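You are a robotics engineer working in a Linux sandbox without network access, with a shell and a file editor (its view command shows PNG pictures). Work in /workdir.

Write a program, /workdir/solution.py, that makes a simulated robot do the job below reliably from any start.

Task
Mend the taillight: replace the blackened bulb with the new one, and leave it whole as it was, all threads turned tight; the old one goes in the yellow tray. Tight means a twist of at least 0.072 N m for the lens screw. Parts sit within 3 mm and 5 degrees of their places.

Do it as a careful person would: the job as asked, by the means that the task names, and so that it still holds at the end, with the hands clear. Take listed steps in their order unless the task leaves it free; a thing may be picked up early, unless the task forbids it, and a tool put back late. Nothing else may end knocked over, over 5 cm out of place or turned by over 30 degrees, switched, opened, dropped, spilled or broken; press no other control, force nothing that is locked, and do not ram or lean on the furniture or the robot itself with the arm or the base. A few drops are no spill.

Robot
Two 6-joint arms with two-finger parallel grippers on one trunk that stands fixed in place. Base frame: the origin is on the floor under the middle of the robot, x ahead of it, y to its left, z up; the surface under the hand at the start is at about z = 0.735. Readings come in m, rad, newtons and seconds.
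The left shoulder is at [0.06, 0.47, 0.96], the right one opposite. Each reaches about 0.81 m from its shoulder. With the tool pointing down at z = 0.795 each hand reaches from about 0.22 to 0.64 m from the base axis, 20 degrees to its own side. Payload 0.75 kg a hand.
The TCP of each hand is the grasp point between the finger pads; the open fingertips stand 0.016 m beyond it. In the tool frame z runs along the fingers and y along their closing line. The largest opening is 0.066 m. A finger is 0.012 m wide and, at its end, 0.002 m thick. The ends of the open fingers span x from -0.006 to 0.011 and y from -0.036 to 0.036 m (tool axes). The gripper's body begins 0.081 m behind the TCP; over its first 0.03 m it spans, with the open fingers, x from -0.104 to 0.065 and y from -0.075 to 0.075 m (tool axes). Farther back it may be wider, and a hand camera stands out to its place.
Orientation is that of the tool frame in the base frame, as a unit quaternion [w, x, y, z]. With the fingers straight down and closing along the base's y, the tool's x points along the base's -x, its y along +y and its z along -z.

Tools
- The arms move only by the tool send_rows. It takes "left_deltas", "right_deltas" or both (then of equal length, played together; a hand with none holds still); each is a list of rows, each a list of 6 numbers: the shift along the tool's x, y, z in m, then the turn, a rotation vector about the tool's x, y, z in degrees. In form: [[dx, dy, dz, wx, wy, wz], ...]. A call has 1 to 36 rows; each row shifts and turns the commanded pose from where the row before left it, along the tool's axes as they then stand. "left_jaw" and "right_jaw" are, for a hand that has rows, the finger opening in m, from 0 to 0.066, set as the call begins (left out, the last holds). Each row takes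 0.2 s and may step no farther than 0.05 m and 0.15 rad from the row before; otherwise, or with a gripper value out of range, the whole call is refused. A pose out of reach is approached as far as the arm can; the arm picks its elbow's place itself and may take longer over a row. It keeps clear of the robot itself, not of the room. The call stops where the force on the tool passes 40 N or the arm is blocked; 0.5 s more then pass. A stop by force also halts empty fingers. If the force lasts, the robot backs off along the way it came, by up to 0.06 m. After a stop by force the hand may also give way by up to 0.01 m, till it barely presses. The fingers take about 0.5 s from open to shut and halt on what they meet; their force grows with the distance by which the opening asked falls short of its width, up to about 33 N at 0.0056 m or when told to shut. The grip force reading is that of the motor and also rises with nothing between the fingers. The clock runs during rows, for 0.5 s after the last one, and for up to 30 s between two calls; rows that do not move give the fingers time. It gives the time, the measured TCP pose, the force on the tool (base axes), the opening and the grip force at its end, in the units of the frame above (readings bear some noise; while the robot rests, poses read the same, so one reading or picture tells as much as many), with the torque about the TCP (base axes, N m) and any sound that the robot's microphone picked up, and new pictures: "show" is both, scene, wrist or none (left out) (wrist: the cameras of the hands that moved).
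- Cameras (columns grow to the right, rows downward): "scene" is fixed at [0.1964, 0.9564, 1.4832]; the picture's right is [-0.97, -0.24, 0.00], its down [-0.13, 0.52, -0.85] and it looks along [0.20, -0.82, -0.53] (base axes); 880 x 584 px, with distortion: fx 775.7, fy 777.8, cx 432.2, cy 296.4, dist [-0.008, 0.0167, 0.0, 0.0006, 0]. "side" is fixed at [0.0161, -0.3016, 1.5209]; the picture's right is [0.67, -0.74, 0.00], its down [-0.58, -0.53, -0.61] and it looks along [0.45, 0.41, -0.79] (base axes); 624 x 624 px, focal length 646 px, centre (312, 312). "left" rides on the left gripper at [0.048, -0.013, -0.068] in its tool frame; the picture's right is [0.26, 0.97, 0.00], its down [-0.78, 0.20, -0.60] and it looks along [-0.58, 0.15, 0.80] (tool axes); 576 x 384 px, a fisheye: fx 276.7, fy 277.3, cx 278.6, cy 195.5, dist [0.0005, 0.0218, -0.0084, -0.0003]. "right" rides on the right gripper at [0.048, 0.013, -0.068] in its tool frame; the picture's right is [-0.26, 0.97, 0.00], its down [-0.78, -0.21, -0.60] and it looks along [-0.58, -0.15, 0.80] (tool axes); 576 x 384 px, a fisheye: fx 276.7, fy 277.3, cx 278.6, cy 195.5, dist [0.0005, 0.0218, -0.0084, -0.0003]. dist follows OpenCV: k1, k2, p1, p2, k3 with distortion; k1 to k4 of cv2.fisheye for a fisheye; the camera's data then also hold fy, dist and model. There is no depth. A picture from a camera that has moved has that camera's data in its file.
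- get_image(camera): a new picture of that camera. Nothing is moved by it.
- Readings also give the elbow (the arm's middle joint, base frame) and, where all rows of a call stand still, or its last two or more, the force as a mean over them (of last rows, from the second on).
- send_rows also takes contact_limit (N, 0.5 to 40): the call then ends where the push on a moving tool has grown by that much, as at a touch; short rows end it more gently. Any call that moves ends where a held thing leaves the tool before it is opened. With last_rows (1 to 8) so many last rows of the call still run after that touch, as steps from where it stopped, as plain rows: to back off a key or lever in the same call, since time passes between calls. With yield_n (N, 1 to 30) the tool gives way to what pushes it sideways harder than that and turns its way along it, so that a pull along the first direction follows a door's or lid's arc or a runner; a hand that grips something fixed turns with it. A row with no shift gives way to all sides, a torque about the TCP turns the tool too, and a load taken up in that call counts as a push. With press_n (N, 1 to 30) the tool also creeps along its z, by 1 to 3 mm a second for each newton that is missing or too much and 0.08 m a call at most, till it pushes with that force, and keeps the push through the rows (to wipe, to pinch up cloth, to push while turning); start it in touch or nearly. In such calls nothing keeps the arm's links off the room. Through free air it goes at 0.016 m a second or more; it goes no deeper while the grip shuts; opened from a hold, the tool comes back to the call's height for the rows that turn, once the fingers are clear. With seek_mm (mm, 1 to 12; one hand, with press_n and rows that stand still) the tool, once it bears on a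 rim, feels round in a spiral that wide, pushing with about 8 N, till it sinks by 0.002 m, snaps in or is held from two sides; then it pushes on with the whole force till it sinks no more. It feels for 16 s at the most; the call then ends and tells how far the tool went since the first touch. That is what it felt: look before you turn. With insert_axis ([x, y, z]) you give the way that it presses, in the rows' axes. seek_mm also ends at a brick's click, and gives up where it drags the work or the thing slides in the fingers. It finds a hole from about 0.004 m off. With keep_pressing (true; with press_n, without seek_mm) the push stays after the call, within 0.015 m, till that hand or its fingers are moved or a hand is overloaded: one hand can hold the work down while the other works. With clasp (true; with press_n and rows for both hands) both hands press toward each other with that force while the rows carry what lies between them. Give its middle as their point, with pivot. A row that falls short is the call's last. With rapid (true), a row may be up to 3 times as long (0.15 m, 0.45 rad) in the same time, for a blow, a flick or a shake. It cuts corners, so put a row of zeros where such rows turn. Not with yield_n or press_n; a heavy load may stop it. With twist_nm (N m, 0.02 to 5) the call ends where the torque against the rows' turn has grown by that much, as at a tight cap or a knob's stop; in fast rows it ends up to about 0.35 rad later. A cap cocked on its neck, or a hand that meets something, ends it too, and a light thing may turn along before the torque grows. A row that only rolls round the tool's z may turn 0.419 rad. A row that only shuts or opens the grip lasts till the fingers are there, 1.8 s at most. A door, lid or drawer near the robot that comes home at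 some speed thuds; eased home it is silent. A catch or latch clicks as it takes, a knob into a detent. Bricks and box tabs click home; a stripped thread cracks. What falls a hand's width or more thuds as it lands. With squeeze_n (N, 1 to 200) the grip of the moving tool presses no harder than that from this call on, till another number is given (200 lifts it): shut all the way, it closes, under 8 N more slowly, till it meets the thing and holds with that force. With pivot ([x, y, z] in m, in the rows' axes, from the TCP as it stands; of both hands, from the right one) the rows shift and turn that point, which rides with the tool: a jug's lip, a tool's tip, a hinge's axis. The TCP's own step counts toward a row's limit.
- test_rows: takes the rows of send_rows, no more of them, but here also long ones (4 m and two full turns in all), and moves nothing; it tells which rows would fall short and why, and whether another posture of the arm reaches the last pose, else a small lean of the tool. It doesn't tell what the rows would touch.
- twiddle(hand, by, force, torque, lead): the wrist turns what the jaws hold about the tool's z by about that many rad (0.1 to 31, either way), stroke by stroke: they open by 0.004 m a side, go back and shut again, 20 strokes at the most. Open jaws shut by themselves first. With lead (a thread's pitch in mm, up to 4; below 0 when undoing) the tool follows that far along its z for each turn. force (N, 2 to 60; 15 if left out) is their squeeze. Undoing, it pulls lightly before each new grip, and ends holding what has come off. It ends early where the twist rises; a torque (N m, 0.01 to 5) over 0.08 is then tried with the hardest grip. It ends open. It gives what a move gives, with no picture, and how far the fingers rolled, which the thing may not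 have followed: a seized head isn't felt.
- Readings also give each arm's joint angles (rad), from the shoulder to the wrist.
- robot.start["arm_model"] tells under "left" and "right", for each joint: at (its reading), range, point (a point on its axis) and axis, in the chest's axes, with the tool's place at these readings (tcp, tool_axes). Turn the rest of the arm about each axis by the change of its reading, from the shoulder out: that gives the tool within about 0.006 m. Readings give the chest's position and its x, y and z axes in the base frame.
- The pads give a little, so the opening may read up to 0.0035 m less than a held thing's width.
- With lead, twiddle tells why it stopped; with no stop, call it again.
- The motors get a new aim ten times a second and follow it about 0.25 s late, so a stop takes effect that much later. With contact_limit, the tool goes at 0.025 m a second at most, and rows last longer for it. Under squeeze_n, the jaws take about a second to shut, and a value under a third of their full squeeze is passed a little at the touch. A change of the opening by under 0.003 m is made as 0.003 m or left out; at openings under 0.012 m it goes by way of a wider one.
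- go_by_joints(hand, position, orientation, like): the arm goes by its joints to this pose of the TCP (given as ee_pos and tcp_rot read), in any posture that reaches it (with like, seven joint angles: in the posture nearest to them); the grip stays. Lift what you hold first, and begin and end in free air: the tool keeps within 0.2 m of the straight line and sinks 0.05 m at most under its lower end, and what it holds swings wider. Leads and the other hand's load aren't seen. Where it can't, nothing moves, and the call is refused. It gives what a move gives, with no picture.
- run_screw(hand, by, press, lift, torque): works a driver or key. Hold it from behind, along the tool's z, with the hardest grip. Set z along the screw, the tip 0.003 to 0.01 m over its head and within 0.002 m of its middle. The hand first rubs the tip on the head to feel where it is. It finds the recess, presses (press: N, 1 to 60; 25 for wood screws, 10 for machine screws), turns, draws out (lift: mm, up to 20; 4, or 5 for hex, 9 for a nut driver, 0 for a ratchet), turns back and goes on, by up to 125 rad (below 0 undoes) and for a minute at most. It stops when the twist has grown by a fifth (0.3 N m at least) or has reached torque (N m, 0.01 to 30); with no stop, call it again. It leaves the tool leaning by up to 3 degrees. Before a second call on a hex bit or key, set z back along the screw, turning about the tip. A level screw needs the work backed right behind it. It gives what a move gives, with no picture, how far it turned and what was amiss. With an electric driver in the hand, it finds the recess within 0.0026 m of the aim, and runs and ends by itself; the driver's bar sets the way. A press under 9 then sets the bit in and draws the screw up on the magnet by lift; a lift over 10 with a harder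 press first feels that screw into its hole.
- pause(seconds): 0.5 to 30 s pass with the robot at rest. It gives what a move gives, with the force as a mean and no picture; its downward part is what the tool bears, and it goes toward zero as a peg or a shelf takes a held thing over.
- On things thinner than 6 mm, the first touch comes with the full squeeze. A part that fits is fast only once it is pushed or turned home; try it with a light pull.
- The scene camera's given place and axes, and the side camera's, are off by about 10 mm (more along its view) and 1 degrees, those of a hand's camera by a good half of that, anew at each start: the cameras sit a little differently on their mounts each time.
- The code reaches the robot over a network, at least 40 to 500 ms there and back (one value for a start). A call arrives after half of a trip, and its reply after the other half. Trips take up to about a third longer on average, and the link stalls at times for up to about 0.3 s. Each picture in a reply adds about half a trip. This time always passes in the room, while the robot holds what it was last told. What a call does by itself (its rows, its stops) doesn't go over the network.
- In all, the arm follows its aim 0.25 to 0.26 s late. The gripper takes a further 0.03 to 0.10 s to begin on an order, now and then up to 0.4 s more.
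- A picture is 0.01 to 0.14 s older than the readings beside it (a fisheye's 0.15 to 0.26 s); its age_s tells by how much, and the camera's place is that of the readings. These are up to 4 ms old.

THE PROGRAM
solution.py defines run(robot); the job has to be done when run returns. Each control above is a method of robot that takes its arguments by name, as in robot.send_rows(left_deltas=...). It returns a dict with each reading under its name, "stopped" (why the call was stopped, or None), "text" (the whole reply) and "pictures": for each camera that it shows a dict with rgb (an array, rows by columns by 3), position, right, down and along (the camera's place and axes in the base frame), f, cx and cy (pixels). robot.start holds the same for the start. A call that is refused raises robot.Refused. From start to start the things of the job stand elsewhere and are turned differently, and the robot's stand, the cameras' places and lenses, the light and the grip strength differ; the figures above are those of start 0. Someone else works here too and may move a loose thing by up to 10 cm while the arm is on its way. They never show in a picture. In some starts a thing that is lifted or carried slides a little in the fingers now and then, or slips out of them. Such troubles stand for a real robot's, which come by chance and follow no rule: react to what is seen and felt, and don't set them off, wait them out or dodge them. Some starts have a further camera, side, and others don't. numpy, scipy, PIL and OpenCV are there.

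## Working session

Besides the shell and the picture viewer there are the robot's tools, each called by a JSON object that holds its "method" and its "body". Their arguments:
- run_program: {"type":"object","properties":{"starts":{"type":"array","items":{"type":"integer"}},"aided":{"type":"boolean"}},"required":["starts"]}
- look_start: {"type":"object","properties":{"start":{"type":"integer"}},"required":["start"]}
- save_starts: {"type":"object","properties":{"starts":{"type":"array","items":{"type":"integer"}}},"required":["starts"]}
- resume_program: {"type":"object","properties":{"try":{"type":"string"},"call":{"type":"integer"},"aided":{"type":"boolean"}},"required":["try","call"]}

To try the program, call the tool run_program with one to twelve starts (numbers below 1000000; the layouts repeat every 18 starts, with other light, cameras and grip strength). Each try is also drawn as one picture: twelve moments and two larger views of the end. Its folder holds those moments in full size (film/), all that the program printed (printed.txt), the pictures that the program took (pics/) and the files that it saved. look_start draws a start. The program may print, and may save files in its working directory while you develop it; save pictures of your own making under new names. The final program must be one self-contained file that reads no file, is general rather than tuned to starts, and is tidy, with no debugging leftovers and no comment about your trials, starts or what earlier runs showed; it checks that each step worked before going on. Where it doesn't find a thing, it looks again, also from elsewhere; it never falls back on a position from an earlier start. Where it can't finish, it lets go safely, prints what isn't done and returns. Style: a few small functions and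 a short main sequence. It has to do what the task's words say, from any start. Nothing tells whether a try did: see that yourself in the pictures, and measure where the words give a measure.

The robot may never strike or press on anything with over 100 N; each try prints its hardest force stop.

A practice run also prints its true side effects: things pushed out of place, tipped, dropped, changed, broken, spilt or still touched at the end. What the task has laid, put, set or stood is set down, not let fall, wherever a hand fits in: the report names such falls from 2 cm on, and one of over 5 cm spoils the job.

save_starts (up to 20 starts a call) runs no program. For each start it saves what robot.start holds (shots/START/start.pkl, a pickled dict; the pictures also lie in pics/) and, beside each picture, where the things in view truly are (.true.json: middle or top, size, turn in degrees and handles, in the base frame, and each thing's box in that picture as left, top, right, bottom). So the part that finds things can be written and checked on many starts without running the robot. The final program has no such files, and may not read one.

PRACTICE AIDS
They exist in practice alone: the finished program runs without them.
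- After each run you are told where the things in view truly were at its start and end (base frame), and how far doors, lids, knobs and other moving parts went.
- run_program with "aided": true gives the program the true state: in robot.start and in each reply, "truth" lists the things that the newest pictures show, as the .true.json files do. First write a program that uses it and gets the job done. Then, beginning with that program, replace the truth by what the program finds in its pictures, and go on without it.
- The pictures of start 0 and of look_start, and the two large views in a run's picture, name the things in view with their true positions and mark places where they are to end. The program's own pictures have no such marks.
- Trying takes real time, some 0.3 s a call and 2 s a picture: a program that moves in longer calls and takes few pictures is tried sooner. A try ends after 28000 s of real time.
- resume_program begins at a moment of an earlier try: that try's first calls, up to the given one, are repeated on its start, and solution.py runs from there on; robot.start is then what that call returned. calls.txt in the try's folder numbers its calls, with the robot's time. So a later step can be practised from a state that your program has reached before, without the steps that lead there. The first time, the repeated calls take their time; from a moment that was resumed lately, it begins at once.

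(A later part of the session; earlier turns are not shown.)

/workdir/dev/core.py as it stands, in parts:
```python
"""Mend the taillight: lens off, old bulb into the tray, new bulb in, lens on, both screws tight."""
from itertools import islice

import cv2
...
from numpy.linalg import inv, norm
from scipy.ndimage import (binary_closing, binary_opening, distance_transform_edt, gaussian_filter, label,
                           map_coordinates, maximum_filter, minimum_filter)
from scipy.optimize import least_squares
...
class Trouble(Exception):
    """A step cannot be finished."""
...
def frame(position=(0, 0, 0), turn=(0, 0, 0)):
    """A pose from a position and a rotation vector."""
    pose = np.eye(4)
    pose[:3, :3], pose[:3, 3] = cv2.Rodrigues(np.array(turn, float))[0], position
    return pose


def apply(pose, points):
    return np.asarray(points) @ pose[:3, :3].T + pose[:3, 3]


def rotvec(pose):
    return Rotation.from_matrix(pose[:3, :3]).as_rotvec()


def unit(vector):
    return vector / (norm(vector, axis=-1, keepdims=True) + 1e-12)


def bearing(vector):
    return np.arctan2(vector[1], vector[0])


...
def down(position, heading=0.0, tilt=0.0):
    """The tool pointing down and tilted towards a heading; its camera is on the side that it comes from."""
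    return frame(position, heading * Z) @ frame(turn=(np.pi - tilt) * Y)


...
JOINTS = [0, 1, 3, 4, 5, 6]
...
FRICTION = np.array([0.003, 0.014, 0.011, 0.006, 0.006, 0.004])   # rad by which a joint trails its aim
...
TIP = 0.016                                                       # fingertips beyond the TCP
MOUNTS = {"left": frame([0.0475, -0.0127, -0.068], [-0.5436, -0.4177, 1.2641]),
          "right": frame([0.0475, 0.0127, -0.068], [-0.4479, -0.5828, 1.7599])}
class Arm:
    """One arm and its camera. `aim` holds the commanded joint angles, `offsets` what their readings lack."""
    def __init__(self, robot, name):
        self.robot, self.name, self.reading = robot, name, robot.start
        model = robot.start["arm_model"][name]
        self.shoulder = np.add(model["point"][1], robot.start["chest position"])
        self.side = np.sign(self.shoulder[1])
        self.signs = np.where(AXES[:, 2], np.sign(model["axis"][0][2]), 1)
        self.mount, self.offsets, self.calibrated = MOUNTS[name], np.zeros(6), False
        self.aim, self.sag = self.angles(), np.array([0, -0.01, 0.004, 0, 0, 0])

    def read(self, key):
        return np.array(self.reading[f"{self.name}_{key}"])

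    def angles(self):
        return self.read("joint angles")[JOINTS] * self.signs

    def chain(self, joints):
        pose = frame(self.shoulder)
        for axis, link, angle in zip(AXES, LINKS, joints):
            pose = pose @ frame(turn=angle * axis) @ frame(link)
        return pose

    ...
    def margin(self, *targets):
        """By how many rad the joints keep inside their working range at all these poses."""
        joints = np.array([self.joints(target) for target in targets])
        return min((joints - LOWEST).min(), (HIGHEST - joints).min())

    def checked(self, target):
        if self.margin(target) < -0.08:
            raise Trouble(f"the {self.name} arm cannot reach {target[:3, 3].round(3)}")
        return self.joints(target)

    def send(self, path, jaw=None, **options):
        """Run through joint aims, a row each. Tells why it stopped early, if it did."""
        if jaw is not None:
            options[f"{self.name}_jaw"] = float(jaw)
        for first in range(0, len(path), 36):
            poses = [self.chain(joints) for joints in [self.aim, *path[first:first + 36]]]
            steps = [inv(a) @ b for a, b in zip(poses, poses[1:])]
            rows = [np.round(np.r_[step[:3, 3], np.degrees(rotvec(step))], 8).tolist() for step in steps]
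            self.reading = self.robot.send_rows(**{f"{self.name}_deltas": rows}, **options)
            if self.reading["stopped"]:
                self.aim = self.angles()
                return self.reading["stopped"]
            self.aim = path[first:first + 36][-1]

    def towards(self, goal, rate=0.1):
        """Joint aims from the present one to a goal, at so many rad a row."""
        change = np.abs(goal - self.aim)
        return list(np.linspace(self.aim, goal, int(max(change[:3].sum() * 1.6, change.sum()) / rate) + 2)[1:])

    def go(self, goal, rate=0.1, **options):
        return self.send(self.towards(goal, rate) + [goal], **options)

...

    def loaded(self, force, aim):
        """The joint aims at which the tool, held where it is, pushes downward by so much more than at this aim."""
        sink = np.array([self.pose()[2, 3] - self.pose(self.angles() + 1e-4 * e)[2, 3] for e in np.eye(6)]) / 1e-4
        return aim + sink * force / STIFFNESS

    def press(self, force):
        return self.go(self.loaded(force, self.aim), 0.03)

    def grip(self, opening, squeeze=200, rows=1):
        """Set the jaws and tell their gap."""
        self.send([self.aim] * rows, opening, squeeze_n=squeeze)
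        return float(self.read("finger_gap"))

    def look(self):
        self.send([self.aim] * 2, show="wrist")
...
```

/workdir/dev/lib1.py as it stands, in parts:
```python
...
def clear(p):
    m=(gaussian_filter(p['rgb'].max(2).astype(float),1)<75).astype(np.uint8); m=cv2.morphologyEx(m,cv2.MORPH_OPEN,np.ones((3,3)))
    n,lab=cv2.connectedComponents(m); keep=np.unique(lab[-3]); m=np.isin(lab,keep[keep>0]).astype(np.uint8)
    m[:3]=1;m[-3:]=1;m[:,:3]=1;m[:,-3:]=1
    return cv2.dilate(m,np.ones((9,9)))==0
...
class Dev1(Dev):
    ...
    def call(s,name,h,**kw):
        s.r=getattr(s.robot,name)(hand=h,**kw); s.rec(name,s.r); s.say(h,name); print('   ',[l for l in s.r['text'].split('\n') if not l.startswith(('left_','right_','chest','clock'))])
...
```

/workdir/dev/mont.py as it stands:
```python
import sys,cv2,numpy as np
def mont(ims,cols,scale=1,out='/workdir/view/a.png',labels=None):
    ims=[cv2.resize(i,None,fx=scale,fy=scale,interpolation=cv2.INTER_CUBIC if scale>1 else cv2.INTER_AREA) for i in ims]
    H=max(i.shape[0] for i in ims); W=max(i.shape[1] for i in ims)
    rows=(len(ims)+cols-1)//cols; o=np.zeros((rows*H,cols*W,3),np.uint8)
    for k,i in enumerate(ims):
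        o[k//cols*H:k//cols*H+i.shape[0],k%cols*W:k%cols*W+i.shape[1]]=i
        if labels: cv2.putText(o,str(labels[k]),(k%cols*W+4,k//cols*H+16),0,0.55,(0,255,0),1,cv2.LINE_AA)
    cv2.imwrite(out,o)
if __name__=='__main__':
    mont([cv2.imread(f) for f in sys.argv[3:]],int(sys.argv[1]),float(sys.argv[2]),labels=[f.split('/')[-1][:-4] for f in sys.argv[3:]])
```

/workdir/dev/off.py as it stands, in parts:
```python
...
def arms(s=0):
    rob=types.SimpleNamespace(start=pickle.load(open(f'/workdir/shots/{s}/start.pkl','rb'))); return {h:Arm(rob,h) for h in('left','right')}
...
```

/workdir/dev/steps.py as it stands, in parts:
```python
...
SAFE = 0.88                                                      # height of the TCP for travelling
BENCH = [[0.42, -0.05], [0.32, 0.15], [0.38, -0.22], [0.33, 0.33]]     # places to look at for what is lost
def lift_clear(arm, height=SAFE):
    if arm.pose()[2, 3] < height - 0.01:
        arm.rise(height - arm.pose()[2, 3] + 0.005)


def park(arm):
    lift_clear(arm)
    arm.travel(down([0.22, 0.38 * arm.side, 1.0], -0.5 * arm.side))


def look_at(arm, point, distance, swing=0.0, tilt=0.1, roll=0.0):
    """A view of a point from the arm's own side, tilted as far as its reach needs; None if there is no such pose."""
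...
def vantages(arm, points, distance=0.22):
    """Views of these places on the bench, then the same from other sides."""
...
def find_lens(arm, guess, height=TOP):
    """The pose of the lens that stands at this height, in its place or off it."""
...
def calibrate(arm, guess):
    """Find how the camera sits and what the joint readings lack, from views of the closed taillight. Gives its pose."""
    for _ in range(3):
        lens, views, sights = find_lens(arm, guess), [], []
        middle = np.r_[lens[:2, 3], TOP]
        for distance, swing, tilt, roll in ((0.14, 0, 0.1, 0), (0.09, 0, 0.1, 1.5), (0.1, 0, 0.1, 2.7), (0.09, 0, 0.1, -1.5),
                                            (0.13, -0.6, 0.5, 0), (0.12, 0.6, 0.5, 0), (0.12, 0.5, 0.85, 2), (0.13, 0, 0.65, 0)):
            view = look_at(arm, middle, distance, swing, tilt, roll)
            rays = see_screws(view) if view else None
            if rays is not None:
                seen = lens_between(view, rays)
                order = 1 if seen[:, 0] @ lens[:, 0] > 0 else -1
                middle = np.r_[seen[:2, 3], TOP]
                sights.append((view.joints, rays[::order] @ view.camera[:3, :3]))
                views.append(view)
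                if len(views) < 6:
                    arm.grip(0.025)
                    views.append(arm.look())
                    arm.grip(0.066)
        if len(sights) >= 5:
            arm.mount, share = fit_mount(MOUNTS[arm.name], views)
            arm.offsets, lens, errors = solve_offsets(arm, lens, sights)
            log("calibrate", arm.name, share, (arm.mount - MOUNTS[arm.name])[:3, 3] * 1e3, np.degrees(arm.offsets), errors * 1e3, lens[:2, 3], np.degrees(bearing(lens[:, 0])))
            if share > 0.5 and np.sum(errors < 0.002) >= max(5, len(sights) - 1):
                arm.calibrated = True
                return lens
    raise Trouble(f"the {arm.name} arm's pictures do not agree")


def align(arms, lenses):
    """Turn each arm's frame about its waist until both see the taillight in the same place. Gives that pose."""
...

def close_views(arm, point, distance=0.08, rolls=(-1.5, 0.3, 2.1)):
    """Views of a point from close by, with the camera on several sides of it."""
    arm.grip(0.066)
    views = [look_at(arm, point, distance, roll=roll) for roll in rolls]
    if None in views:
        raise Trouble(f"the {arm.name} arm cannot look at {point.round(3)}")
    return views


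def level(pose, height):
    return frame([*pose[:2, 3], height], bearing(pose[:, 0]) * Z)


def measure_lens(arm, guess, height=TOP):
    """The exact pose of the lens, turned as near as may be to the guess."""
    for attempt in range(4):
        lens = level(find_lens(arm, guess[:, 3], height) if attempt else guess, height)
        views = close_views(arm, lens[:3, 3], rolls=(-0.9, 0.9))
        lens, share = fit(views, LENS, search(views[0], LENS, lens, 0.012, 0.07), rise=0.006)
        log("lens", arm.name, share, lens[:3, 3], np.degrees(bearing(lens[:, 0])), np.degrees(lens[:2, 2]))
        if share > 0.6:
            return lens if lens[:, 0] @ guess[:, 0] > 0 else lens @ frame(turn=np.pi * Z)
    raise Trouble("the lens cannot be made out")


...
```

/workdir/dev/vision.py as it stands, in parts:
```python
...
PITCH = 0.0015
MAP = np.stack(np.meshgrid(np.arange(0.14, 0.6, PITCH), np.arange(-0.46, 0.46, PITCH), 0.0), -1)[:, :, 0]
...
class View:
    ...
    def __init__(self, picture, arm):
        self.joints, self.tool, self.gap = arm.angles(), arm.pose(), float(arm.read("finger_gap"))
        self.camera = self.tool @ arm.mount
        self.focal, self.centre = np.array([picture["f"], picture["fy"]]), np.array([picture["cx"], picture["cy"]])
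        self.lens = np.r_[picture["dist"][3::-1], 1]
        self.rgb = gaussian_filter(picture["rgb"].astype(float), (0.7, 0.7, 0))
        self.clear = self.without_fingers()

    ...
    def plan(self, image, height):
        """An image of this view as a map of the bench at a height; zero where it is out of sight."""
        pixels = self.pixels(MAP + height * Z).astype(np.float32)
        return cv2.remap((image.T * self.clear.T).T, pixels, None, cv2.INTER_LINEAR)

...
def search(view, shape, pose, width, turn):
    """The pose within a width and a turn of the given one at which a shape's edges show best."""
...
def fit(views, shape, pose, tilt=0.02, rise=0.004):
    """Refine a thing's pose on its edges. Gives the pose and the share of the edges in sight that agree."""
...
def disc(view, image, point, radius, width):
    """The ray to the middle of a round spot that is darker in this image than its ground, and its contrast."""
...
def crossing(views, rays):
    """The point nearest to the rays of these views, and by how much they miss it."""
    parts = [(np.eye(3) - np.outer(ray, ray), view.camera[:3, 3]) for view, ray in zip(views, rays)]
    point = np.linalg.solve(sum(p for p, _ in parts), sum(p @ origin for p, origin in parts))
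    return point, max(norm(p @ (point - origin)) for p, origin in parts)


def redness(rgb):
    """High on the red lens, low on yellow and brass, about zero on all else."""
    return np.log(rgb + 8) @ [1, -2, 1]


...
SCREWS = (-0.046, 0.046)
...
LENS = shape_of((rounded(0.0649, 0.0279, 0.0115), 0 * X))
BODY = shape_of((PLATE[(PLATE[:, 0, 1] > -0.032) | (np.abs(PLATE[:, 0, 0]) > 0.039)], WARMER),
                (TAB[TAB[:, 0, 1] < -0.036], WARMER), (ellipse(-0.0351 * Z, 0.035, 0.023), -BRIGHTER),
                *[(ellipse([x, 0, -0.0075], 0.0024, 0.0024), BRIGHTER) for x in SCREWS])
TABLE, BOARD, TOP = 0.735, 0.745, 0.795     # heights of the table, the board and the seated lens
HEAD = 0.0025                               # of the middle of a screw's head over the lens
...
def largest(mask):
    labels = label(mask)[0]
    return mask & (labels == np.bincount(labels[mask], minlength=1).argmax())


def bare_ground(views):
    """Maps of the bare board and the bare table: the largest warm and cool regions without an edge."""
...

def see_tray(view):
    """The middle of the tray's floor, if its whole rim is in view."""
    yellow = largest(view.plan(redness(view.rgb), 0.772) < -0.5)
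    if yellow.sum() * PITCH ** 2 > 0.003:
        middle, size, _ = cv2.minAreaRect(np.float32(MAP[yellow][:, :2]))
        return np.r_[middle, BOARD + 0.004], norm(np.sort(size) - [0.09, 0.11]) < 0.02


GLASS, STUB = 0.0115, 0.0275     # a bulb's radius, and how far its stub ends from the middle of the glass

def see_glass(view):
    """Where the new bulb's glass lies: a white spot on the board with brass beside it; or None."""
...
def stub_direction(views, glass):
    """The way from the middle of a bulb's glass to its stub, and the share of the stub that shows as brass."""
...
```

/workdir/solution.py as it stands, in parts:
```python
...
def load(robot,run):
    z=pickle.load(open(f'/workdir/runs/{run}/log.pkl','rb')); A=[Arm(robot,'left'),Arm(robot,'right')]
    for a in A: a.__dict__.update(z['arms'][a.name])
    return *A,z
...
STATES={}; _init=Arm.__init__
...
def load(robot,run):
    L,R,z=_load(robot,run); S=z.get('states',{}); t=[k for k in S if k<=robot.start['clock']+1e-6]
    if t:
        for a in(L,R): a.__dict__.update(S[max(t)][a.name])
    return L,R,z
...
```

View /workdir/view/a.png

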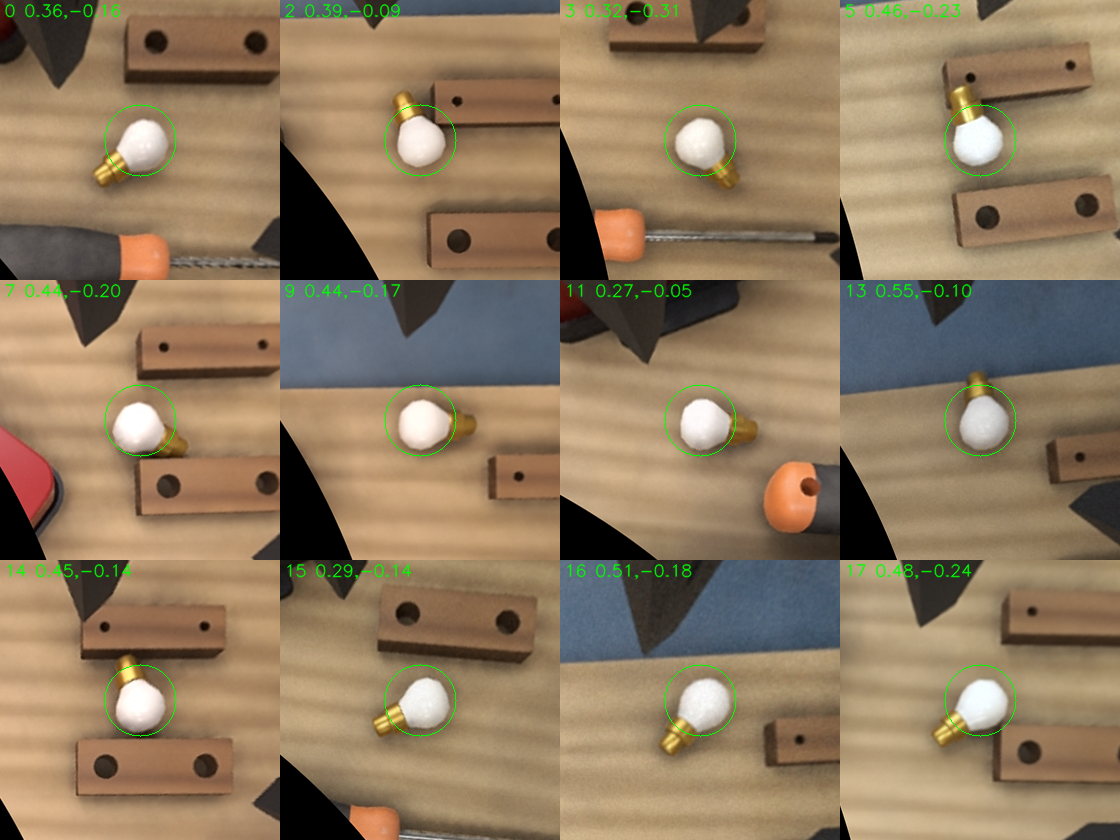

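```bash
cd /workdir/runs; ls 03[0-2]_start6/pics/*left.png 03[0-2]_start6/pics/*right.png 024_start6/pics/*left.png | tr '\n' ' '; python3 - <<'E'
import cv2,glob,sys
sys.path.insert(0,'/workdir/dev')
from mont import mont
f=sorted(glob.glob('/workdir/runs/032_start6/pics/*left.png')+glob.glob('/workdir/runs/032_start6/pics/*right.png'))[:4]+sorted(glob.glob('/workdir/runs/024_start6/pics/*left.png'))[-2:]
mont([cv2.imread(x) for x in f],2,1,labels=[x[14:] for x in f])
E
```

```text
024_start6/pics/272_left.png 024_start6/pics/279_left.png 024_start6/pics/281_left.png 024_start6/pics/283_left.png 024_start6/pics/285_left.png 024_start6/pics/288_left.png 024_start6/pics/290_left.png 024_start6/pics/298_left.png 024_start6/pics/300_left.png 024_start6/pics/303_left.png 024_start6/pics/305_left.png 024_start6/pics/306_left.png 030_start6/pics/350_left.png 030_start6/pics/357_left.png 030_start6/pics/360_left.png 030_start6/pics/370_left.png 030_start6/pics/373_left.png 030_start6/pics/376_left.png 030_start6/pics/379_left.png 030_start6/pics/382_left.png 030_start6/pics/385_left.png 030_start6/pics/388_left.png 030_start6/pics/399_left.png 030_start6/pics/402_left.png 030_start6/pics/405_left.png 030_start6/pics/408_left.png 030_start6/pics/411_left.png 030_start6/pics/422_left.png 030_start6/pics/425_left.png 030_start6/pics/428_left.png 030_start6/pics/431_left.png 030_start6/pics/434_left.png 030_start6/pics/444_left.png 030_start6/pics/447_left.png 030_start6/pics/450_left.png 030_start6/pics/453_left.png 030_start6/pics/464_left.png 030_start6/pics/467_left.png 030_start6/pics/470_left.png 030_start6/pics/473_left.png 031_start6/pics/350_left.png 031_start6/pics/357_left.png 031_start6/pics/360_left.png 031_start6/pics/370_left.png 031_start6/pics/373_left.png 031_start6/pics/376_left.png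 031_start6/pics/379_left.png 032_start6/pics/000_left.png 032_start6/pics/000_right.png 
```

View /workdir/view/a.png

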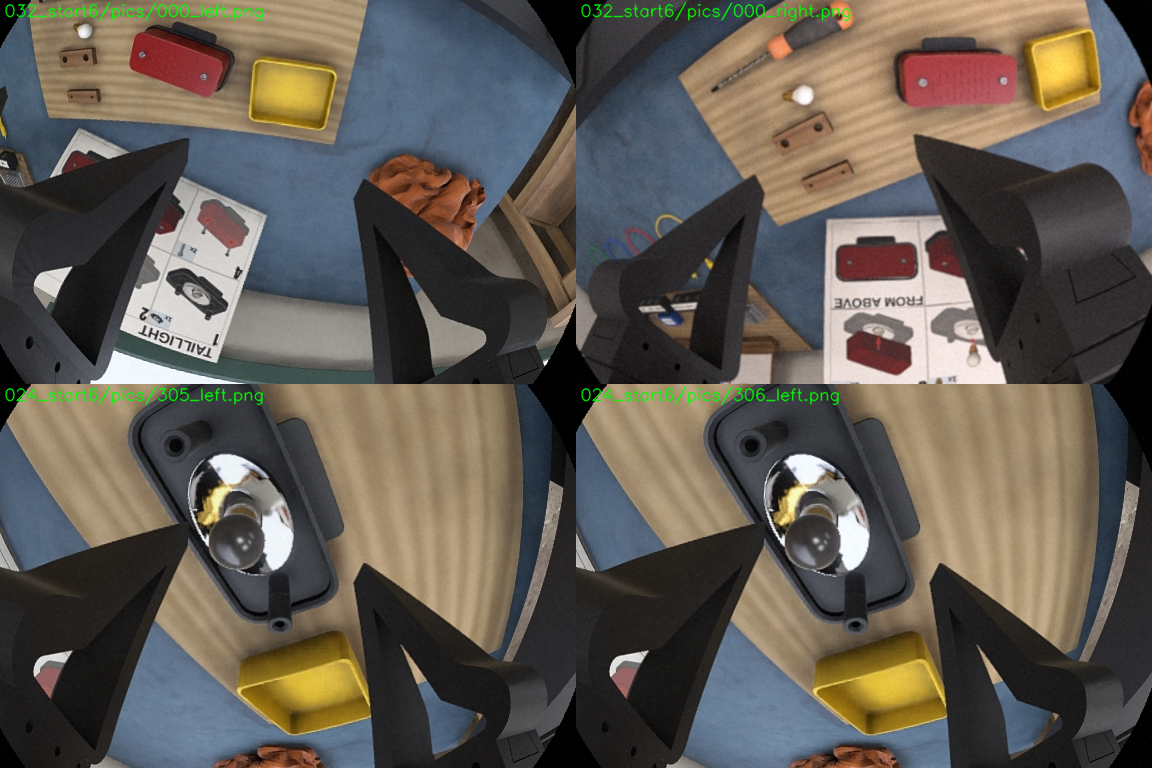

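```bash
cd /workdir/dev; cp core.py core_v1.py; cp steps.py steps_v1.py; cp vision.py vision_v1.py
python3 - <<'E'
import re
s=open('core.py').read()
s=s.replace("from itertools import islice\n","from contextlib import suppress\nfrom itertools import islice, product\nfrom types import SimpleNamespace\n")
s=s.replace("from scipy.ndimage import (binary_closing, binary_opening, distance_transform_edt, gaussian_filter, label,\n                           map_coordinates, maximum_filter, minimum_filter)","from scipy.ndimage import (binary_closing, binary_fill_holes, binary_opening, distance_transform_edt, gaussian_filter,\n                           label, map_coordinates, maximum_filter, minimum_filter)")
s=s.replace("self.mount, self.offsets, self.calibrated = MOUNTS[name], np.zeros(6), False","self.mount, self.offsets, self.shut = MOUNTS[name], np.zeros(6), False")
a=s.index("    def send(self"); b=s.index("    def towards(")
s=s[:a]+'''    def call(self, control, **arguments):
        try:
            self.reading = control(**arguments)
        except self.robot.Refused as refusal:
            raise Trouble(f"the {self.name} arm refused: {refusal}")
        if self.reading["stopped"]:
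            self.aim = self.angles()
            raise Trouble(f"the {self.name} arm stopped: {self.reading['stopped']}")

    def send(self, path, jaw=None, **options):
        """Run through joint aims, a row each."""
        if jaw is not None:
            options[f"{self.name}_jaw"], self.shut = float(jaw), jaw == 0
        for first in range(0, len(path), 36):
            poses = [self.chain(joints) for joints in [self.aim, *path[first:first + 36]]]
            steps = [inv(a) @ b for a, b in zip(poses, poses[1:])]
            rows = [np.round(np.r_[step[:3, 3], np.degrees(rotvec(step))], 8).tolist() for step in steps]
            self.call(self.robot.send_rows, **{f"{self.name}_deltas": rows}, **options)
            self.aim = path[first:first + 36][-1]

'''+s[b:]
a=s.index("    def go(self"); b=s.index("    def loaded(")
s=s[:a]+'''    def go(self, goal, rate=0.1):
        self.send(self.towards(goal, rate) + [goal])

    def roll_to(self, wrist, **options):
        self.send(self.towards(np.r_[self.aim[:5], wrist], 0.41), **options)

    def travel(self, target):
        """Go to a pose through free air, by the joints."""
        goal, like = self.checked(target) + self.sag, np.zeros(7)
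        pose, like[JOINTS] = self.chain(goal), goal * self.signs
        turn = np.roll(Rotation.from_matrix(pose[:3, :3]).as_quat(), 1)
        self.call(self.robot.go_by_joints, hand=self.name, position=pose[:3, 3].tolist(), orientation=turn.tolist(),
                  like=like.tolist())
        self.aim = goal

    def meant(self):
        """The pose at which the aim leaves the tool in free air."""
        return self.pose(self.aim - self.sag)

    def move(self, target):
        """Go to a pose, the TCP on a straight line."""
        start, goal, ends = self.aim - self.sag, self.checked(target), (self.meant()[:3, 3], target[:3, 3])
        count, path = int(max(norm(np.subtract(*ends)) / 0.02, np.abs(goal - start).sum() / 0.13)) + 2, []
        for joints, point in zip(np.linspace(start, goal, count)[1:], np.linspace(*ends, count)[1:]):
            pose = self.pose(joints)
            path.append(self.checked(frame(point - pose[:3, 3]) @ pose) + self.sag)
        self.send(path + path[-1:])

    def rise(self, height):
        self.move(frame(height * Z) @ self.meant())

    def reach(self, target, across=0.0015, upright=0.002, tries=4):
        """Come to rest at a pose, helping each joint over its friction."""
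        goal, sag = self.checked(target), self.sag
        if np.abs(goal - self.angles()).max() > 0.06:
            self.move(target)
        for _ in range(tries):
            pushed = goal + sag + FRICTION * np.clip((goal - self.angles()) / 0.004, -1, 1)
            self.send(self.towards(pushed) + [pushed] * 2 + [goal + sag])
            error, miss = self.pose()[:3, 3] - target[:3, 3], goal - self.angles()
            sag = sag + 0.35 * miss / max(1, np.abs(miss / FRICTION).max() / 2)
            if norm(error[:2]) < across and abs(error[2]) < upright:
                self.sag = sag
                return

'''+s[b:]
s=s.replace("        return self.go(self.loaded(force, self.aim), 0.03)","        self.go(self.loaded(force, self.aim), 0.03)")
s=s.replace('''    def angles(self):''','''    def gap(self):
        return float(self.read("finger_gap"))

    def angles(self):''')
s=s.replace('''        return float(self.read("finger_gap"))

    def look''','''        return self.gap()

    def look''')
s=s.replace('''def bearing(vector):''','''def swing(start, end):
    """The least turn that takes one direction to another."""
    return frame(turn=unit(np.cross(start, end)) * np.arccos(np.clip(start @ end, -1, 1)))


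def bearing(vector):''')
open('core.py','w').write(s)

v=open('vision.py').read()
v=v.replace('float(arm.read("finger_gap"))','arm.gap()')
a=v.index("def see_tray(")
b=v.index("GLASS, STUB =")
v=v[:a]+'''def see_body(view):
    """The rough pose of the open taillight, as a broad dark patch; or None."""
    light = view.plan(np.log(view.rgb.max(2) + 8), BOARD + 0.012)
    dark = binary_fill_holes(binary_closing((light > 0.1) & (light < np.percentile(light[light > 0.1], 70) - 0.55), iterations=2))
    cores = label(distance_transform_edt(dark) * PITCH > 0.024)[0]
    for k in range(1, cores.max() + 1):
        middle, size, angle = cv2.minAreaRect(np.float32(MAP[cores == k][:, :2]))
        if abs(max(size) - 0.095) < 0.025 and min(size) < 0.045:
            return frame([*middle, TOP], np.radians(angle + 90 * (size[1] > size[0])) * Z)


def see_tray(view):
    """The middle of the tray's floor, and whether its whole rim is in view; or None."""
    yellow = largest(view.plan(redness(view.rgb), 0.772) < -0.5)
    if yellow.sum() * PITCH ** 2 > 0.003:
        middle, size, _ = cv2.minAreaRect(np.float32(MAP[yellow][:, :2]))
        return np.r_[middle, BOARD + 0.004], norm(np.sort(size) - [0.09, 0.11]) < 0.02


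'''+v[b:]
open('vision.py','w').write(v)

s=open('steps.py').read()
head=s[:s.index("def measure_lens(")]
head=head.replace("                arm.calibrated = True\n","").replace("swing","veer")
body='''def facing(pose, like):
    """The pose, or its half turn if that points more like another."""
    return pose if pose[:, 0] @ like[:, 0] > 0 else pose @ frame(turn=np.pi * Z)


def across(pose):
    """The pose with its x axis to the robot's right."""
    return facing(pose, frame(turn=-np.pi / 2 * Z))


def measure_lens(arm, guess, height=TOP):
    """The exact pose of the lens, turned as near as may be to the guess."""
    for attempt in range(4):
        lens = level(find_lens(arm, guess[:, 3], height) if attempt else guess, height)
        views = close_views(arm, lens[:3, 3])
        lens, share = fit(views, LENS, search(views[0], LENS, lens, 0.012, 0.07), rise=0.006)
        log("lens", arm.name, share, lens[:3, 3], np.degrees(bearing(lens[:, 0])), np.degrees(lens[:2, 2]))
        if share > 0.6:
            return facing(lens, guess)
    raise Trouble("the lens cannot be made out")


def measure_body(arm, guess):
    """The exact pose of the open taillight, turned as near as may be to the guess, and the views that gave it."""
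    for body in chain([guess], filter(lambda pose: pose is not None, map(see_body, vantages(arm, [guess[:, 3], *BENCH])))):
        views = close_views(arm, body[:3, 3] - 0.02 * Z)
        fits = [fit(views, BODY, search(views[0], BODY, body @ frame(turn=half * Z), 0.012, 0.07)) for half in (0, np.pi)]
        body, share = max(fits, key=lambda found: found[1])
        log("body", arm.name, share, body[:3, 3], np.degrees(bearing(body[:, 0])), np.degrees(body[:2, 2]))
        if share > 0.55:
            return facing(level(body, TOP), guess), views
    raise Trouble("the taillight's body cannot be made out")


def survey(arm, points):
    arm.grip(0.066)
    return bare_ground(list(islice(vantages(arm, points), len(points) + 2)))


def room_for(bare, half_x, half_y):
    """Map of the room round a rectangle that lies across the bench; below zero where it does not fit."""
    room = (distance_transform_edt(bare) - distance_transform_edt(~bare)) * PITCH
    return minimum_filter(room, (int(2 * half_y / PITCH), int(2 * half_x / PITCH)), mode="constant", cval=-1)


def under(pose, half_x, half_y):
    """Map of a rectangle about a pose."""
    return (np.abs(apply(inv(pose), MAP)[..., :2]) < [half_x, half_y]).all(-1)


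def places(room, height, near):
    """Poses across the bench, the roomiest first and of those the nearest to a pose."""
    points, room = MAP[::6, ::6].reshape(-1, 3), room[::6, ::6].ravel()
    worth = np.minimum(room, 0.015) - 0.02 * norm(points[:, :2] - near[:2, 3], axis=1)
    return [frame(points[k] + height * Z, -np.pi / 2 * Z) for k in np.argsort(-worth) if room[k] > -0.005]


def first(choices, lack):
    for choice in choices:
        return choice
    raise Trouble(lack)


def get_ready(bench):
    """Calibrate both arms. Gives the taillight's place, and a bare one where both hands can work on it."""
    left, right = arms = bench.arms
    lenses = []
    for arm in arms:
        lenses.append(calibrate(alone(bench, arm), lenses[0][:2, 3] if lenses else [0.4, 0]))
    home = bench.light = align(arms, lenses)
    board, table = survey(alone(bench, left), [[0.33, 0.08], [0.3, 0.28], [0.44, 0.14], [0.3, -0.05]])
    board |= under(home, 0.085, 0.055)
    room = np.minimum(room_for(board, 0.07, 0.045), room_for(binary_closing(board | table, iterations=6), 0.14, 0.02))
    return home, first((spot for spot in places(room, TOP, home)
                        if min(left.margin(spot @ down(0 * Z), spot @ PULL), right.margin(spot @ HOLD, spot @ PIN)) > 0.1),
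                       "there is no room to work in")


# ---------------------------------------------------------------- taking and putting

def alone(bench, worker):
    """Park the other arm, and give this one."""
    for arm in bench.arms:
        if arm is not worker and not arm.parked():
            park(arm)
    return worker


def hover(arm, target, height=0.05):
    lift_clear(arm, min(SAFE, target[2, 3] + height))
    arm.travel(frame(height * Z) @ target)


def take(arm, width, squeeze):
    gap = arm.grip(0, squeeze, 3)
    log("take", arm.name, gap)
    if abs(gap - width) > 0.004:
        raise Trouble(f"the {arm.name} hand has not got hold")


def release(arm):
    """Ease off, open the fingers and lift them clear."""
    arm.go(arm.angles() + arm.sag, 0.03)
    arm.grip(min(arm.gap() + 0.016, 0.066), rows=2)
    arm.rise(0.06)


def set_down(arm, target, force=4):
    arm.reach(frame(0.006 * Z) @ target, 0.001, 0.002, 5)
    arm.move(target)
    arm.press(force)
    log("set", (arm.pose() - target)[:3, 3] * 1e3, arm.gap())
    release(arm)


def let_go(arm):
    """After a trouble: lower what the hand still holds until it stands, and release it."""
    with suppress(Trouble):
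        arm.go(arm.aim)
    with suppress(Trouble):
        while arm.shut and arm.gap() > 0.015 and arm.meant()[2, 3] > max(TABLE, arm.pose()[2, 3] - 0.008):
            arm.rise(-0.006)
    with suppress(Trouble):
        if arm.pose()[2, 3] < SAFE:
            release(arm)


# ---------------------------------------------------------------- the lens

HEIGHT = 0.043     # of the lens
WIDTH = 0.0555     # gap of the fingers on the lens


def lens_grasp(arm, *lenses):
    """The least tilted hold across the lens, in its frame, that the arm reaches at all these poses; or None."""
    for tilt, heading in product(np.arange(0, 0.9, 0.1), [0, np.pi]):
        grasp = down(-0.004 * Z, heading, tilt)
        if arm.margin(*[frame(rise * Z) @ lens @ grasp for lens in lenses for rise in (0, 0.06)]) > 0.1:
            return grasp


def take_lens(arm, lens, grasp, squeeze=15):
    """Grip the lens. Gives how it lies in the tool frame."""
    if grasp is None:
        raise Trouble("the lens is out of reach")
    hover(arm, lens @ grasp)
    arm.reach(frame(0.025 * Z) @ lens @ grasp)
    arm.reach(lens @ grasp)
    take(arm, WIDTH, squeeze)
    held = inv(arm.pose()) @ lens
    held[1, 3] = 0
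    return held


def pass_over(arm, target, height):
    """Take what the hand holds over to a pose, with the TCP at this height."""
    arm.rise(height - arm.meant()[2, 3])
    arm.move(frame((height - target[2, 3]) * Z) @ target)


def carry(bench, goal):
    """Carry the closed taillight by its lens to a goal."""
    for _ in range(3):
        grasps = [(arm, lens_grasp(arm, bench.light, goal)) for arm in bench.arms]
        able = sorted([(grasp[2, 2], k) for k, (_, grasp) in enumerate(grasps) if grasp is not None])
        arm = alone(bench, bench.arms[first(able, "the taillight is out of reach")[1]])
        lens = bench.light = level(measure_lens(arm, bench.light), TOP)
        if norm((lens - goal)[:2, 3]) < 0.008 and lens[:, 0] @ goal[:, 0] > np.cos(0.06):
            return
        held = take_lens(arm, lens, lens_grasp(arm, lens, goal))
        try:
            pass_over(arm, goal @ inv(held), TOP + 0.037)
            set_down(arm, goal @ inv(held))
        finally:
            bench.light = level(arm.pose() @ held, TOP)
    raise Trouble("the taillight does not stay where it is put")


def take_off_lens(bench):
    """Stand the lens, with its loose screws in it, on a bare place."""
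    left = alone(bench, bench.arms[0])
    _, table = survey(left, [[0.3, 0.33], [0.3, 0.2]])
    lens = across(level(measure_lens(left, bench.light), TOP))
    room = room_for(table & ~under(lens, 0.17, 0.08), 0.07, 0.04)
    rest = first((rest for rest in places(room, TABLE + HEIGHT, lens) if lens_grasp(left, rest, lens) is not None),
                 "there is no room for the lens")
    target = rest @ inv(take_lens(left, lens, lens_grasp(left, rest, lens)))
    pass_over(left, target, TOP + 0.044)
    set_down(left, target)
    bench.lens = rest


def put_on_lens(bench):
    """Set the lens on the body with its screws in their posts."""
    left = alone(bench, bench.arms[0])
    bench.light, _ = measure_body(left, bench.light)
    body, lens = across(bench.light), measure_lens(left, bench.lens, TABLE + HEIGHT)
    held = take_lens(left, lens, lens_grasp(left, lens, body))
    pass_over(left, body @ inv(held), TOP + 0.044)
    view = left.look()
    seen, share = fit([view], LENS, view.tool @ held)
    log("in hand", share, (inv(view.tool) @ seen - held)[:3, 3] * 1e3)
    target = body @ inv(held)
    left.reach(frame(0.02 * Z) @ target, 0.0008, 0.002, 6)
    st(left, "over"); left.look()
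    left.move(frame(0.008 * Z) @ target); st(left, "half"); left.look()
    set_down(left, target, 6)
    bench.light = level(measure_lens(left, bench.light), TOP)


# ---------------------------------------------------------------- the screws

HOLD = down([0.047, 0, -0.01], np.pi, 0.87)     # the right hand on the lens, while the left works at its other end
WOUND = -2.85                                   # the left wrist's angle at one end of a stroke
LEAD = 0.0007                                   # a screw's advance in one turn
FREE = 0.005                                    # how far a screw has risen when its thread lets go


def hold_lens(bench):
    """Press the taillight down by the right end of its lens. Gives the lens's pose with x to that end."""
    right = alone(bench, bench.arms[1])
    bench.light = level(measure_lens(right, bench.light), TOP)
    take_lens(right, across(bench.light), HOLD, 20)
    right.press(6)
    return across(bench.light)


def upright(arm, point, wrist):
    """The tool pointing down at a point, with the wrist at this angle."""
    target = down(point, bearing(point - arm.shoulder))
    return target @ frame(turn=(wrist - arm.joints(target)[5]) * Z)


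def find_head(arm, lens):
    """Hover over the left screw and find its head from three sides. Gives it and the wrist angles of a stroke."""
    point = apply(lens, [SCREWS[0], 0, HEAD + 0.002])
    stroke = WOUND, arm.joints(lens @ down([SCREWS[0], 0, TIP]))[5] - 0.8
    arm.grip(0.04)
    hover(arm, upright(arm, point + 0.035 * Z, stroke[1]), 0.015)
    arm.reach(upright(arm, point + 0.035 * Z, stroke[1]))
    views = []
    for wrist in np.linspace(stroke[1], stroke[0], 3):
        arm.roll_to(wrist)
        views.append(arm.look())
    rays, contrasts = zip(*[disc(view, redness(view.rgb), point, 0.0043, 0.008) for view in views])
    head, miss = crossing(views, rays)
    log("head", (head - point + 0.002 * Z) * 1e3, miss * 1e3, np.array(contrasts))
    if miss > 0.001 or min(contrasts) < 0.1:
        raise Trouble("a screw's head cannot be made out")
    return head, stroke


def turn_screw(arm, head, start, end, advance):
    """Turn a screw with the fingertips, in as many strokes as its advance takes. Yields how far the wrist lags in each."""
    target = upright(arm, np.r_[head[:2], TOP + TIP], start) @ frame(-0.0015 * X)
    arm.roll_to(start, jaw=0.018)
    arm.reach(frame(0.004 * Z) @ target, 0.001, 0.002, 6)
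    roll = np.outer(np.linspace(0, end - start, int(abs(end - start) / 0.41) + 2), np.eye(6)[5])
    lifted, pressed, eased = (arm.loaded(force, arm.joints(target) + arm.sag) for force in (-3.5, 8, 2))
    arm.send([pressed] * 2)
    for _ in range(int(advance / LEAD * 2 * np.pi / abs(end - start)) + 1):
        arm.send([pressed] * 4 + [*(eased + roll)], 0, squeeze_n=200)
        gap, lag = arm.gap(), abs(arm.aim[5] - arm.angles()[5])
        print(f"({gap * 1e3:.1f} {lag * 1e3:.0f} {arm.read('moment')[2]:.2f})", end=" ")
        arm.send([lifted + roll[-1]] * 3 + [*(lifted + roll[::-1])] + [pressed] * 2, 0.018)
        if not 0.005 < gap < 0.01:
            raise Trouble("the fingers have missed a screw's head")
        yield lag


def undo_screw(bench):
    """Turn the left screw out of its post; it stays in the lens."""
    (left, right), lens = bench.arms, hold_lens(bench)
    for _ in range(3):
        head, stroke = find_head(left, lens)
        risen = head[2] - TOP - HEAD
        moving = risen > FREE / 2
        list(turn_screw(left, head, *stroke[::-1], max(FREE + (0.0014 if moving else -0.0012) - risen, 0.001)))
        release(left)
        if moving:
            lift_clear(left)
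            return release(right)
    raise Trouble("a lens screw does not come loose")


def tighten_screw(bench):
    """Turn the left screw home until the fingers slip on its head."""
    (left, right), lens = bench.arms, hold_lens(bench)
    for _ in range(3):
        head, stroke = find_head(left, lens)
        risen = head[2] - TOP - HEAD
        list(turn_screw(left, head, *stroke, max(risen - 0.0005, 0.0015)))
        release(left)
        print(things(left, "lens screw"))
        if risen < 0.0015:
            lift_clear(left)
            return release(right)
    raise Trouble("a lens screw does not go in")


# ---------------------------------------------------------------- the bulbs
# A bulb's frame has its origin in the middle of the glass and z towards the stub.

LEAN = 0.96                                     # tilt of a hand at the socket
SEAT = down(-0.014 * Z)                         # a seated bulb, in the taillight's frame
PINCH = np.array([0.002, 0, 0.006])             # the middle of a held bulb's glass, in the tool frame
PULL = down(SEAT[:3, 3], 0, LEAN) @ frame(-PINCH)                            # the left hand on the old bulb
PIN = down([0.008, 0, -0.0382], np.pi, LEAN) @ frame([-0.0086, 0, -TIP])     # the right fingertips on the body beside it
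ALOFT = 0.826                                   # height at which a held bulb clears all else


def approach(arm, target, opening):
    """Come to a pose from behind and above."""
    arm.grip(opening)
    hover(arm, target @ frame(-0.03 * Z), 0.04)
    arm.reach(frame(0.015 * Z) @ target @ frame(-0.01 * Z))
    arm.reach(target)


def pull_bulb(bench):
    """Pull the old bulb out with the left hand while the right one pins the body. Gives its pose in the tool frame."""
    left, right = bench.arms
    body, _ = measure_body(alone(bench, right), bench.light)
    approach(right, across(body) @ PIN, 0.05)
    pinned = right.aim
    right.press(10); st(right, "pinned")
    approach(left, across(bench.light) @ PULL, 0.034)
    take(left, 2 * GLASS, 200); st(left, "pinch")
    rest, bulb, held = left.aim, bench.light @ SEAT, inv(left.pose()) @ bench.light @ SEAT
    for force in range(8, 37, 4):
        right.go(right.loaded(min(force + 6, 32), pinned), 0.04)
        left.go(left.loaded(-force, rest), 0.04)
        print(force, apply(left.pose(), held[:3, 3]) - bulb[:3, 3], left.read("ft_force"), left.gap(), left.reading["right_ee_pos"], left.reading["right_ft_force"])
        if apply(left.pose(), held[:3, 3])[2] > bulb[2, 3] + 0.016:
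            left.rise(ALOFT - left.meant()[2, 3])
            release(right)
            return held
    raise Trouble("the old bulb does not come out")


def laid(held, point, tool):
    """The pose, turned like this tool's, in which the held bulb rests on a point."""
    bulb = tool @ held
    return frame(point + max(GLASS, 0.005 - STUB * bulb[2, 2]) * Z - bulb[:3, 3]) @ tool


def find_tray(arm):
    for view in vantages(arm, [[0.38, 0.17], [0.4, 0.05], [0.35, 0.3], [0.4, -0.1]]):
        seen = see_tray(view)
        if seen is not None and seen[1]:
            return seen[0]
    raise Trouble("the tray is not to be seen")


def discard_bulb(bench):
    """Take the old bulb out and lay it in the tray."""
    left = alone(bench, bench.arms[0])
    left.grip(0.066)
    tray = find_tray(left)
    bench.light, _ = measure_body(left, bench.light)
    held = pull_bulb(bench)
    left.look()
    targets = (laid(held, tray, down(tray, bearing(tray - left.shoulder), tilt)) for tilt in np.arange(0, 0.9, 0.1))
    target = first((pose for pose in targets if left.margin(pose, frame(0.06 * Z) @ pose) > 0.1), "the tray is out of reach")
    pass_over(left, target, ALOFT)
    left.look()
    set_down(left, target, 2)
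    look_at(left, tray, 0.2)
    look_at(alone(bench, left), tray, 0.1)


def measure_bulb(arm, glass):
    """The exact pose of a bulb that lies at about this place; or None."""
    views = close_views(arm, glass, rolls=(-1.5, 0.3, 2.1))
    rays, contrasts = zip(*[disc(view, -np.log(view.rgb.min(2) + 8), glass, GLASS, 0.012) for view in views])
    glass, miss = crossing(views, rays)
    stub, share = stub_direction(views, glass)
    log("bulb", glass, miss * 1e3, np.array(contrasts), stub, share)
    if miss < 0.002 and share > 0.5:
        return frame(glass) @ swing(Z, stub)


def find_bulb(arm):
    arm.grip(0.066)
    for view in vantages(arm, [[0.42, -0.18], [0.42, -0.05], [0.33, -0.3], [0.33, 0.05]], 0.2):
        glass = see_glass(view)
        bulb = None if glass is None else measure_bulb(arm, glass)
        if bulb is not None:
            return bulb
    raise Trouble("the new bulb is not to be seen")


def seating(arm, body, held):
    """The tool's pose in which the held bulb is in the socket."""
    tool = across(body) @ down(0 * Z, np.pi * (arm.side < 0), LEAN)
    tool = swing((tool @ held)[:3, 2], -Z) @ tool
    return frame((body @ SEAT - tool @ held)[:3, 3]) @ tool


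def bulb_grasps(arm, bulb, body):
    """The poses, best first, in which the arm can so take a lying bulb that it can also seat it."""
    for veer, lean in product((0, 0.25, -0.25, 0.5, -0.5), (0.9, 1.0, 0.75, 1.07)):
        tilt = np.arccos(-bulb[2, 2]) - lean
        grasp = down(bulb[:3, 3], bearing(bulb[:, 2]) + veer, tilt) @ frame(turn=np.pi * Z) @ frame(-PINCH)
        if tilt < 0.75 and arm.margin(grasp, frame(0.06 * Z) @ grasp, seating(arm, body, inv(grasp) @ bulb)) > 0.05:
            yield grasp


def take_bulb(arm, bulb, grasp):
    """Pinch a lying bulb by its glass. Gives its pose in the tool frame."""
    arm.grip(0.034)
    hover(arm, grasp)
    arm.reach(frame(0.014 * Z) @ grasp, 0.001, 0.002, 5)
    arm.move(grasp)
    arm.press(3)
    log("down", (arm.pose() - grasp)[:3, 3] * 1e3)
    take(arm, 2 * GLASS, 200)
    held = inv(arm.pose()) @ bulb
    held[1, 3] = 0
    return held


def fit_bulb(bench):
    """Fetch the new bulb and push it into the socket."""
    left, right = bench.arms
    bench.light, _ = measure_body(alone(bench, right), bench.light)
    bulb = find_bulb(right)
    held = take_bulb(right, bulb, first(bulb_grasps(right, bulb, bench.light), "the new bulb is out of reach"))
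    print("held", held[:3, 3], held[:3, 2])
    target = seating(right, bench.light, held)
    pass_over(right, target, ALOFT)
    right.reach(frame(0.022 * Z) @ target, 0.0008, 0.002, 6); st(right, "over")
    right.look()
    print(things(right, "new bulb", "body"))
    for tilt, roll in ((0.7, 0), (0.9, 0)):
        with suppress(Trouble):
            left.travel(across(bench.light) @ down(SEAT[:3, 3], 0, tilt) @ frame([0.01, 0, -0.085])); left.look()
    print("CLOCK over socket", right.reading["clock"], left.reading["clock"])
    right.move(frame(0.01 * Z) @ target); st(right, "half"); left.look()
    right.move(target); st(right, "down"); left.look()
    rest = right.aim
    for force in (10, 18, 26):
        right.go(right.loaded(force, rest), 0.04); st(right, force); print((right.pose() - target)[:3, 3])
    left.look()
    release(right)
    left.look()
    print(things(right, "new bulb", "body"))
    lift_clear(left)
    bench.light, _ = measure_body(alone(bench, right), bench.light)


# ---------------------------------------------------------------- the job

def attempt(step, bench, *arguments):
    """Do a step; after a trouble, let go and begin it again with a new look."""
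    for _ in range(TRIES):
        try:
            print("==", step.__name__, max(arm.reading["clock"] for arm in bench.arms))
            return step(bench, *arguments)
        except Trouble as trouble:
            print(f"{step.__name__}: {trouble}")
            for arm in bench.arms:
                let_go(arm)
    raise Trouble(step.__name__)
'''
head=head.replace("def close_views(arm, point, distance=0.08, rolls=(-1.5, 0.3, 2.1)):","def close_views(arm, point, distance=0.08, rolls=(-0.9, 0.9)):")
head=head.replace('''def park(arm):
    lift_clear(arm)
    arm.travel(down([0.22, 0.38 * arm.side, 1.0], -0.5 * arm.side))''','''def park(arm):
    rest = down([0.22, 0.38 * arm.side, 1.0], -0.5 * arm.side)
    if norm(arm.pose() - rest) > 0.3:
        lift_clear(arm)
        arm.travel(rest)''')
body=body.replace("if arm is not worker and not arm.parked():","if arm is not worker:")
open('steps.py','w').write(head+body)
s=open('core.py').read().replace("from itertools import islice, product","from itertools import chain, islice, product"); open('core.py','w').write(s)
E
cat > dbg.py <<'E'


import pickle, sys
np.set_printoptions(precision=4,suppress=True,linewidth=200)
LOG=[]; _look=Arm.look; STATES={}; B=[]; TRIES=2; CALLS=[0]
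def look(self):
    v=_look(self); p=dict(self.reading['pictures'][self.name]); p['rgb']=cv2.imencode('.png',p['rgb'])[1]
    f=sys._getframe(1); tags=[]
    while f: tags.append(f.f_code.co_name); f=f.f_back
    LOG.append(dict(h=self.name,p=p,q=v.joints,tool=v.tool,mount=self.mount,offsets=self.offsets.copy(),truth=self.reading.get('truth'),t=self.reading['clock'],gap=v.gap,tag=tags[:7],light=getattr(B[0],'light',None))); return v
Arm.look=look
def log(*a): print(*[np.round(x,4) if isinstance(x,(float,np.floating)) else x for x in a])
def state(): return dict(arms={x.name:{k:(v.copy() if hasattr(v,'copy') else v) for k,v in x.__dict__.items() if k not in('robot','reading')} for x in B[0].arms},bench={k:v for k,v in B[0].__dict__.items() if k!='arms'})
def _rec(f):
    def g(self,*a,**k):
        try: return f(self,*a,**k)
        finally: STATES[self.reading['clock']]=state()
    return g
Arm.send=_rec(Arm.send); Arm.travel=_rec(Arm.travel)
_attempt=attempt
def attempt(step,bench,*a):
    STATES[max(arm.reading['clock'] for arm in bench.arms)]=state(); return _attempt(step,bench,*a)
def save(): pickle.dump(dict(log=LOG,states=STATES,**state()),open('log.pkl','wb'))
def begin(robot,run=None):
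    bench=SimpleNamespace(arms=[Arm(robot,'left'),Arm(robot,'right')]); B.append(bench)
    if run:
        S=pickle.load(open(f'/workdir/runs/{run}/log.pkl','rb'))['states']; t=robot.start['clock']; k=min(S,key=lambda k:abs(k-t)); print('resumed',t,k)
        for a in bench.arms: a.__dict__.update(S[k]['arms'][a.name])
        bench.__dict__.update(S[k]['bench'])
    return bench
def things(a,*names):
    d={}
    if 'truth' not in a.reading: return ''
    for c in(a.name,):
        for t in a.robot.get_image(camera=c).get('truth') or []:
            if 'centre' in t and any(n in t['name'] for n in names): d[t['name'],tuple(t['centre'])]=(t['name'][:12],t['centre'],t.get('yaw'),t.get('tilt'))
    return list(d.values())
def st(a,tag=''):
    print(tag,a.name[0],'t',a.reading['clock'],a.pose()[:3,3],'F',a.read('ft_force'),'gap',a.read('finger_gap'),[l for l in a.reading['text'].split('\n') if not l.startswith(('left','right','chest','clock'))] or '')
E
cat > t9.py <<'E'
def run(robot):
    bench=begin(robot)
    try:
        bench.home, bench.spot = home, spot = attempt(get_ready, bench)
        print('spot',spot[:2,3],'home',home[:2,3])
        for pose in (spot, spot @ frame(turn=np.pi * Z)):
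            attempt(carry, bench, pose)
            attempt(undo_screw, bench)
        for step in (take_off_lens, discard_bulb, fit_bulb, put_on_lens, tighten_screw):
            attempt(step, bench)
        attempt(carry, bench, spot)
        attempt(tighten_screw, bench)
        attempt(carry, bench, home)
    except Trouble as e: print('TROUBLE',e)
    finally: save()
E
cat mk.sh; ./mk.sh core vision steps dbg t9; python3 -m pyflakes ../solution.py 2>&1 | head; python3 -c "import ast;ast.parse(open('../solution.py').read())"; grep -n "chain" ../solution.py | head -20
```

```text
#!/bin/bash
cd /workdir/dev; cat $(for f in "$@"; do echo $f.py; done) > ../solution.py; python3 -m py_compile ../solution.py
python3.13: No module named pyflakes
3:from itertools import chain, islice, product
96:    def chain(self, joints):
104:        return self.chain((self.angles() if joints is None else joints) + self.offsets)
140:            poses = [self.chain(joints) for joints in [self.aim, *path[first:first + 36]]]
160:        pose, like[JOINTS] = self.chain(goal), goal * self.signs
606:        return np.array([np.cross(apply(inv(arm.chain(joints + values[:6]) @ arm.mount), heads), rays)
692:    for body in chain([guess], filter(lambda pose: pose is not None, map(see_body, vantages(arm, [guess[:, 3], *BENCH])))):
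```

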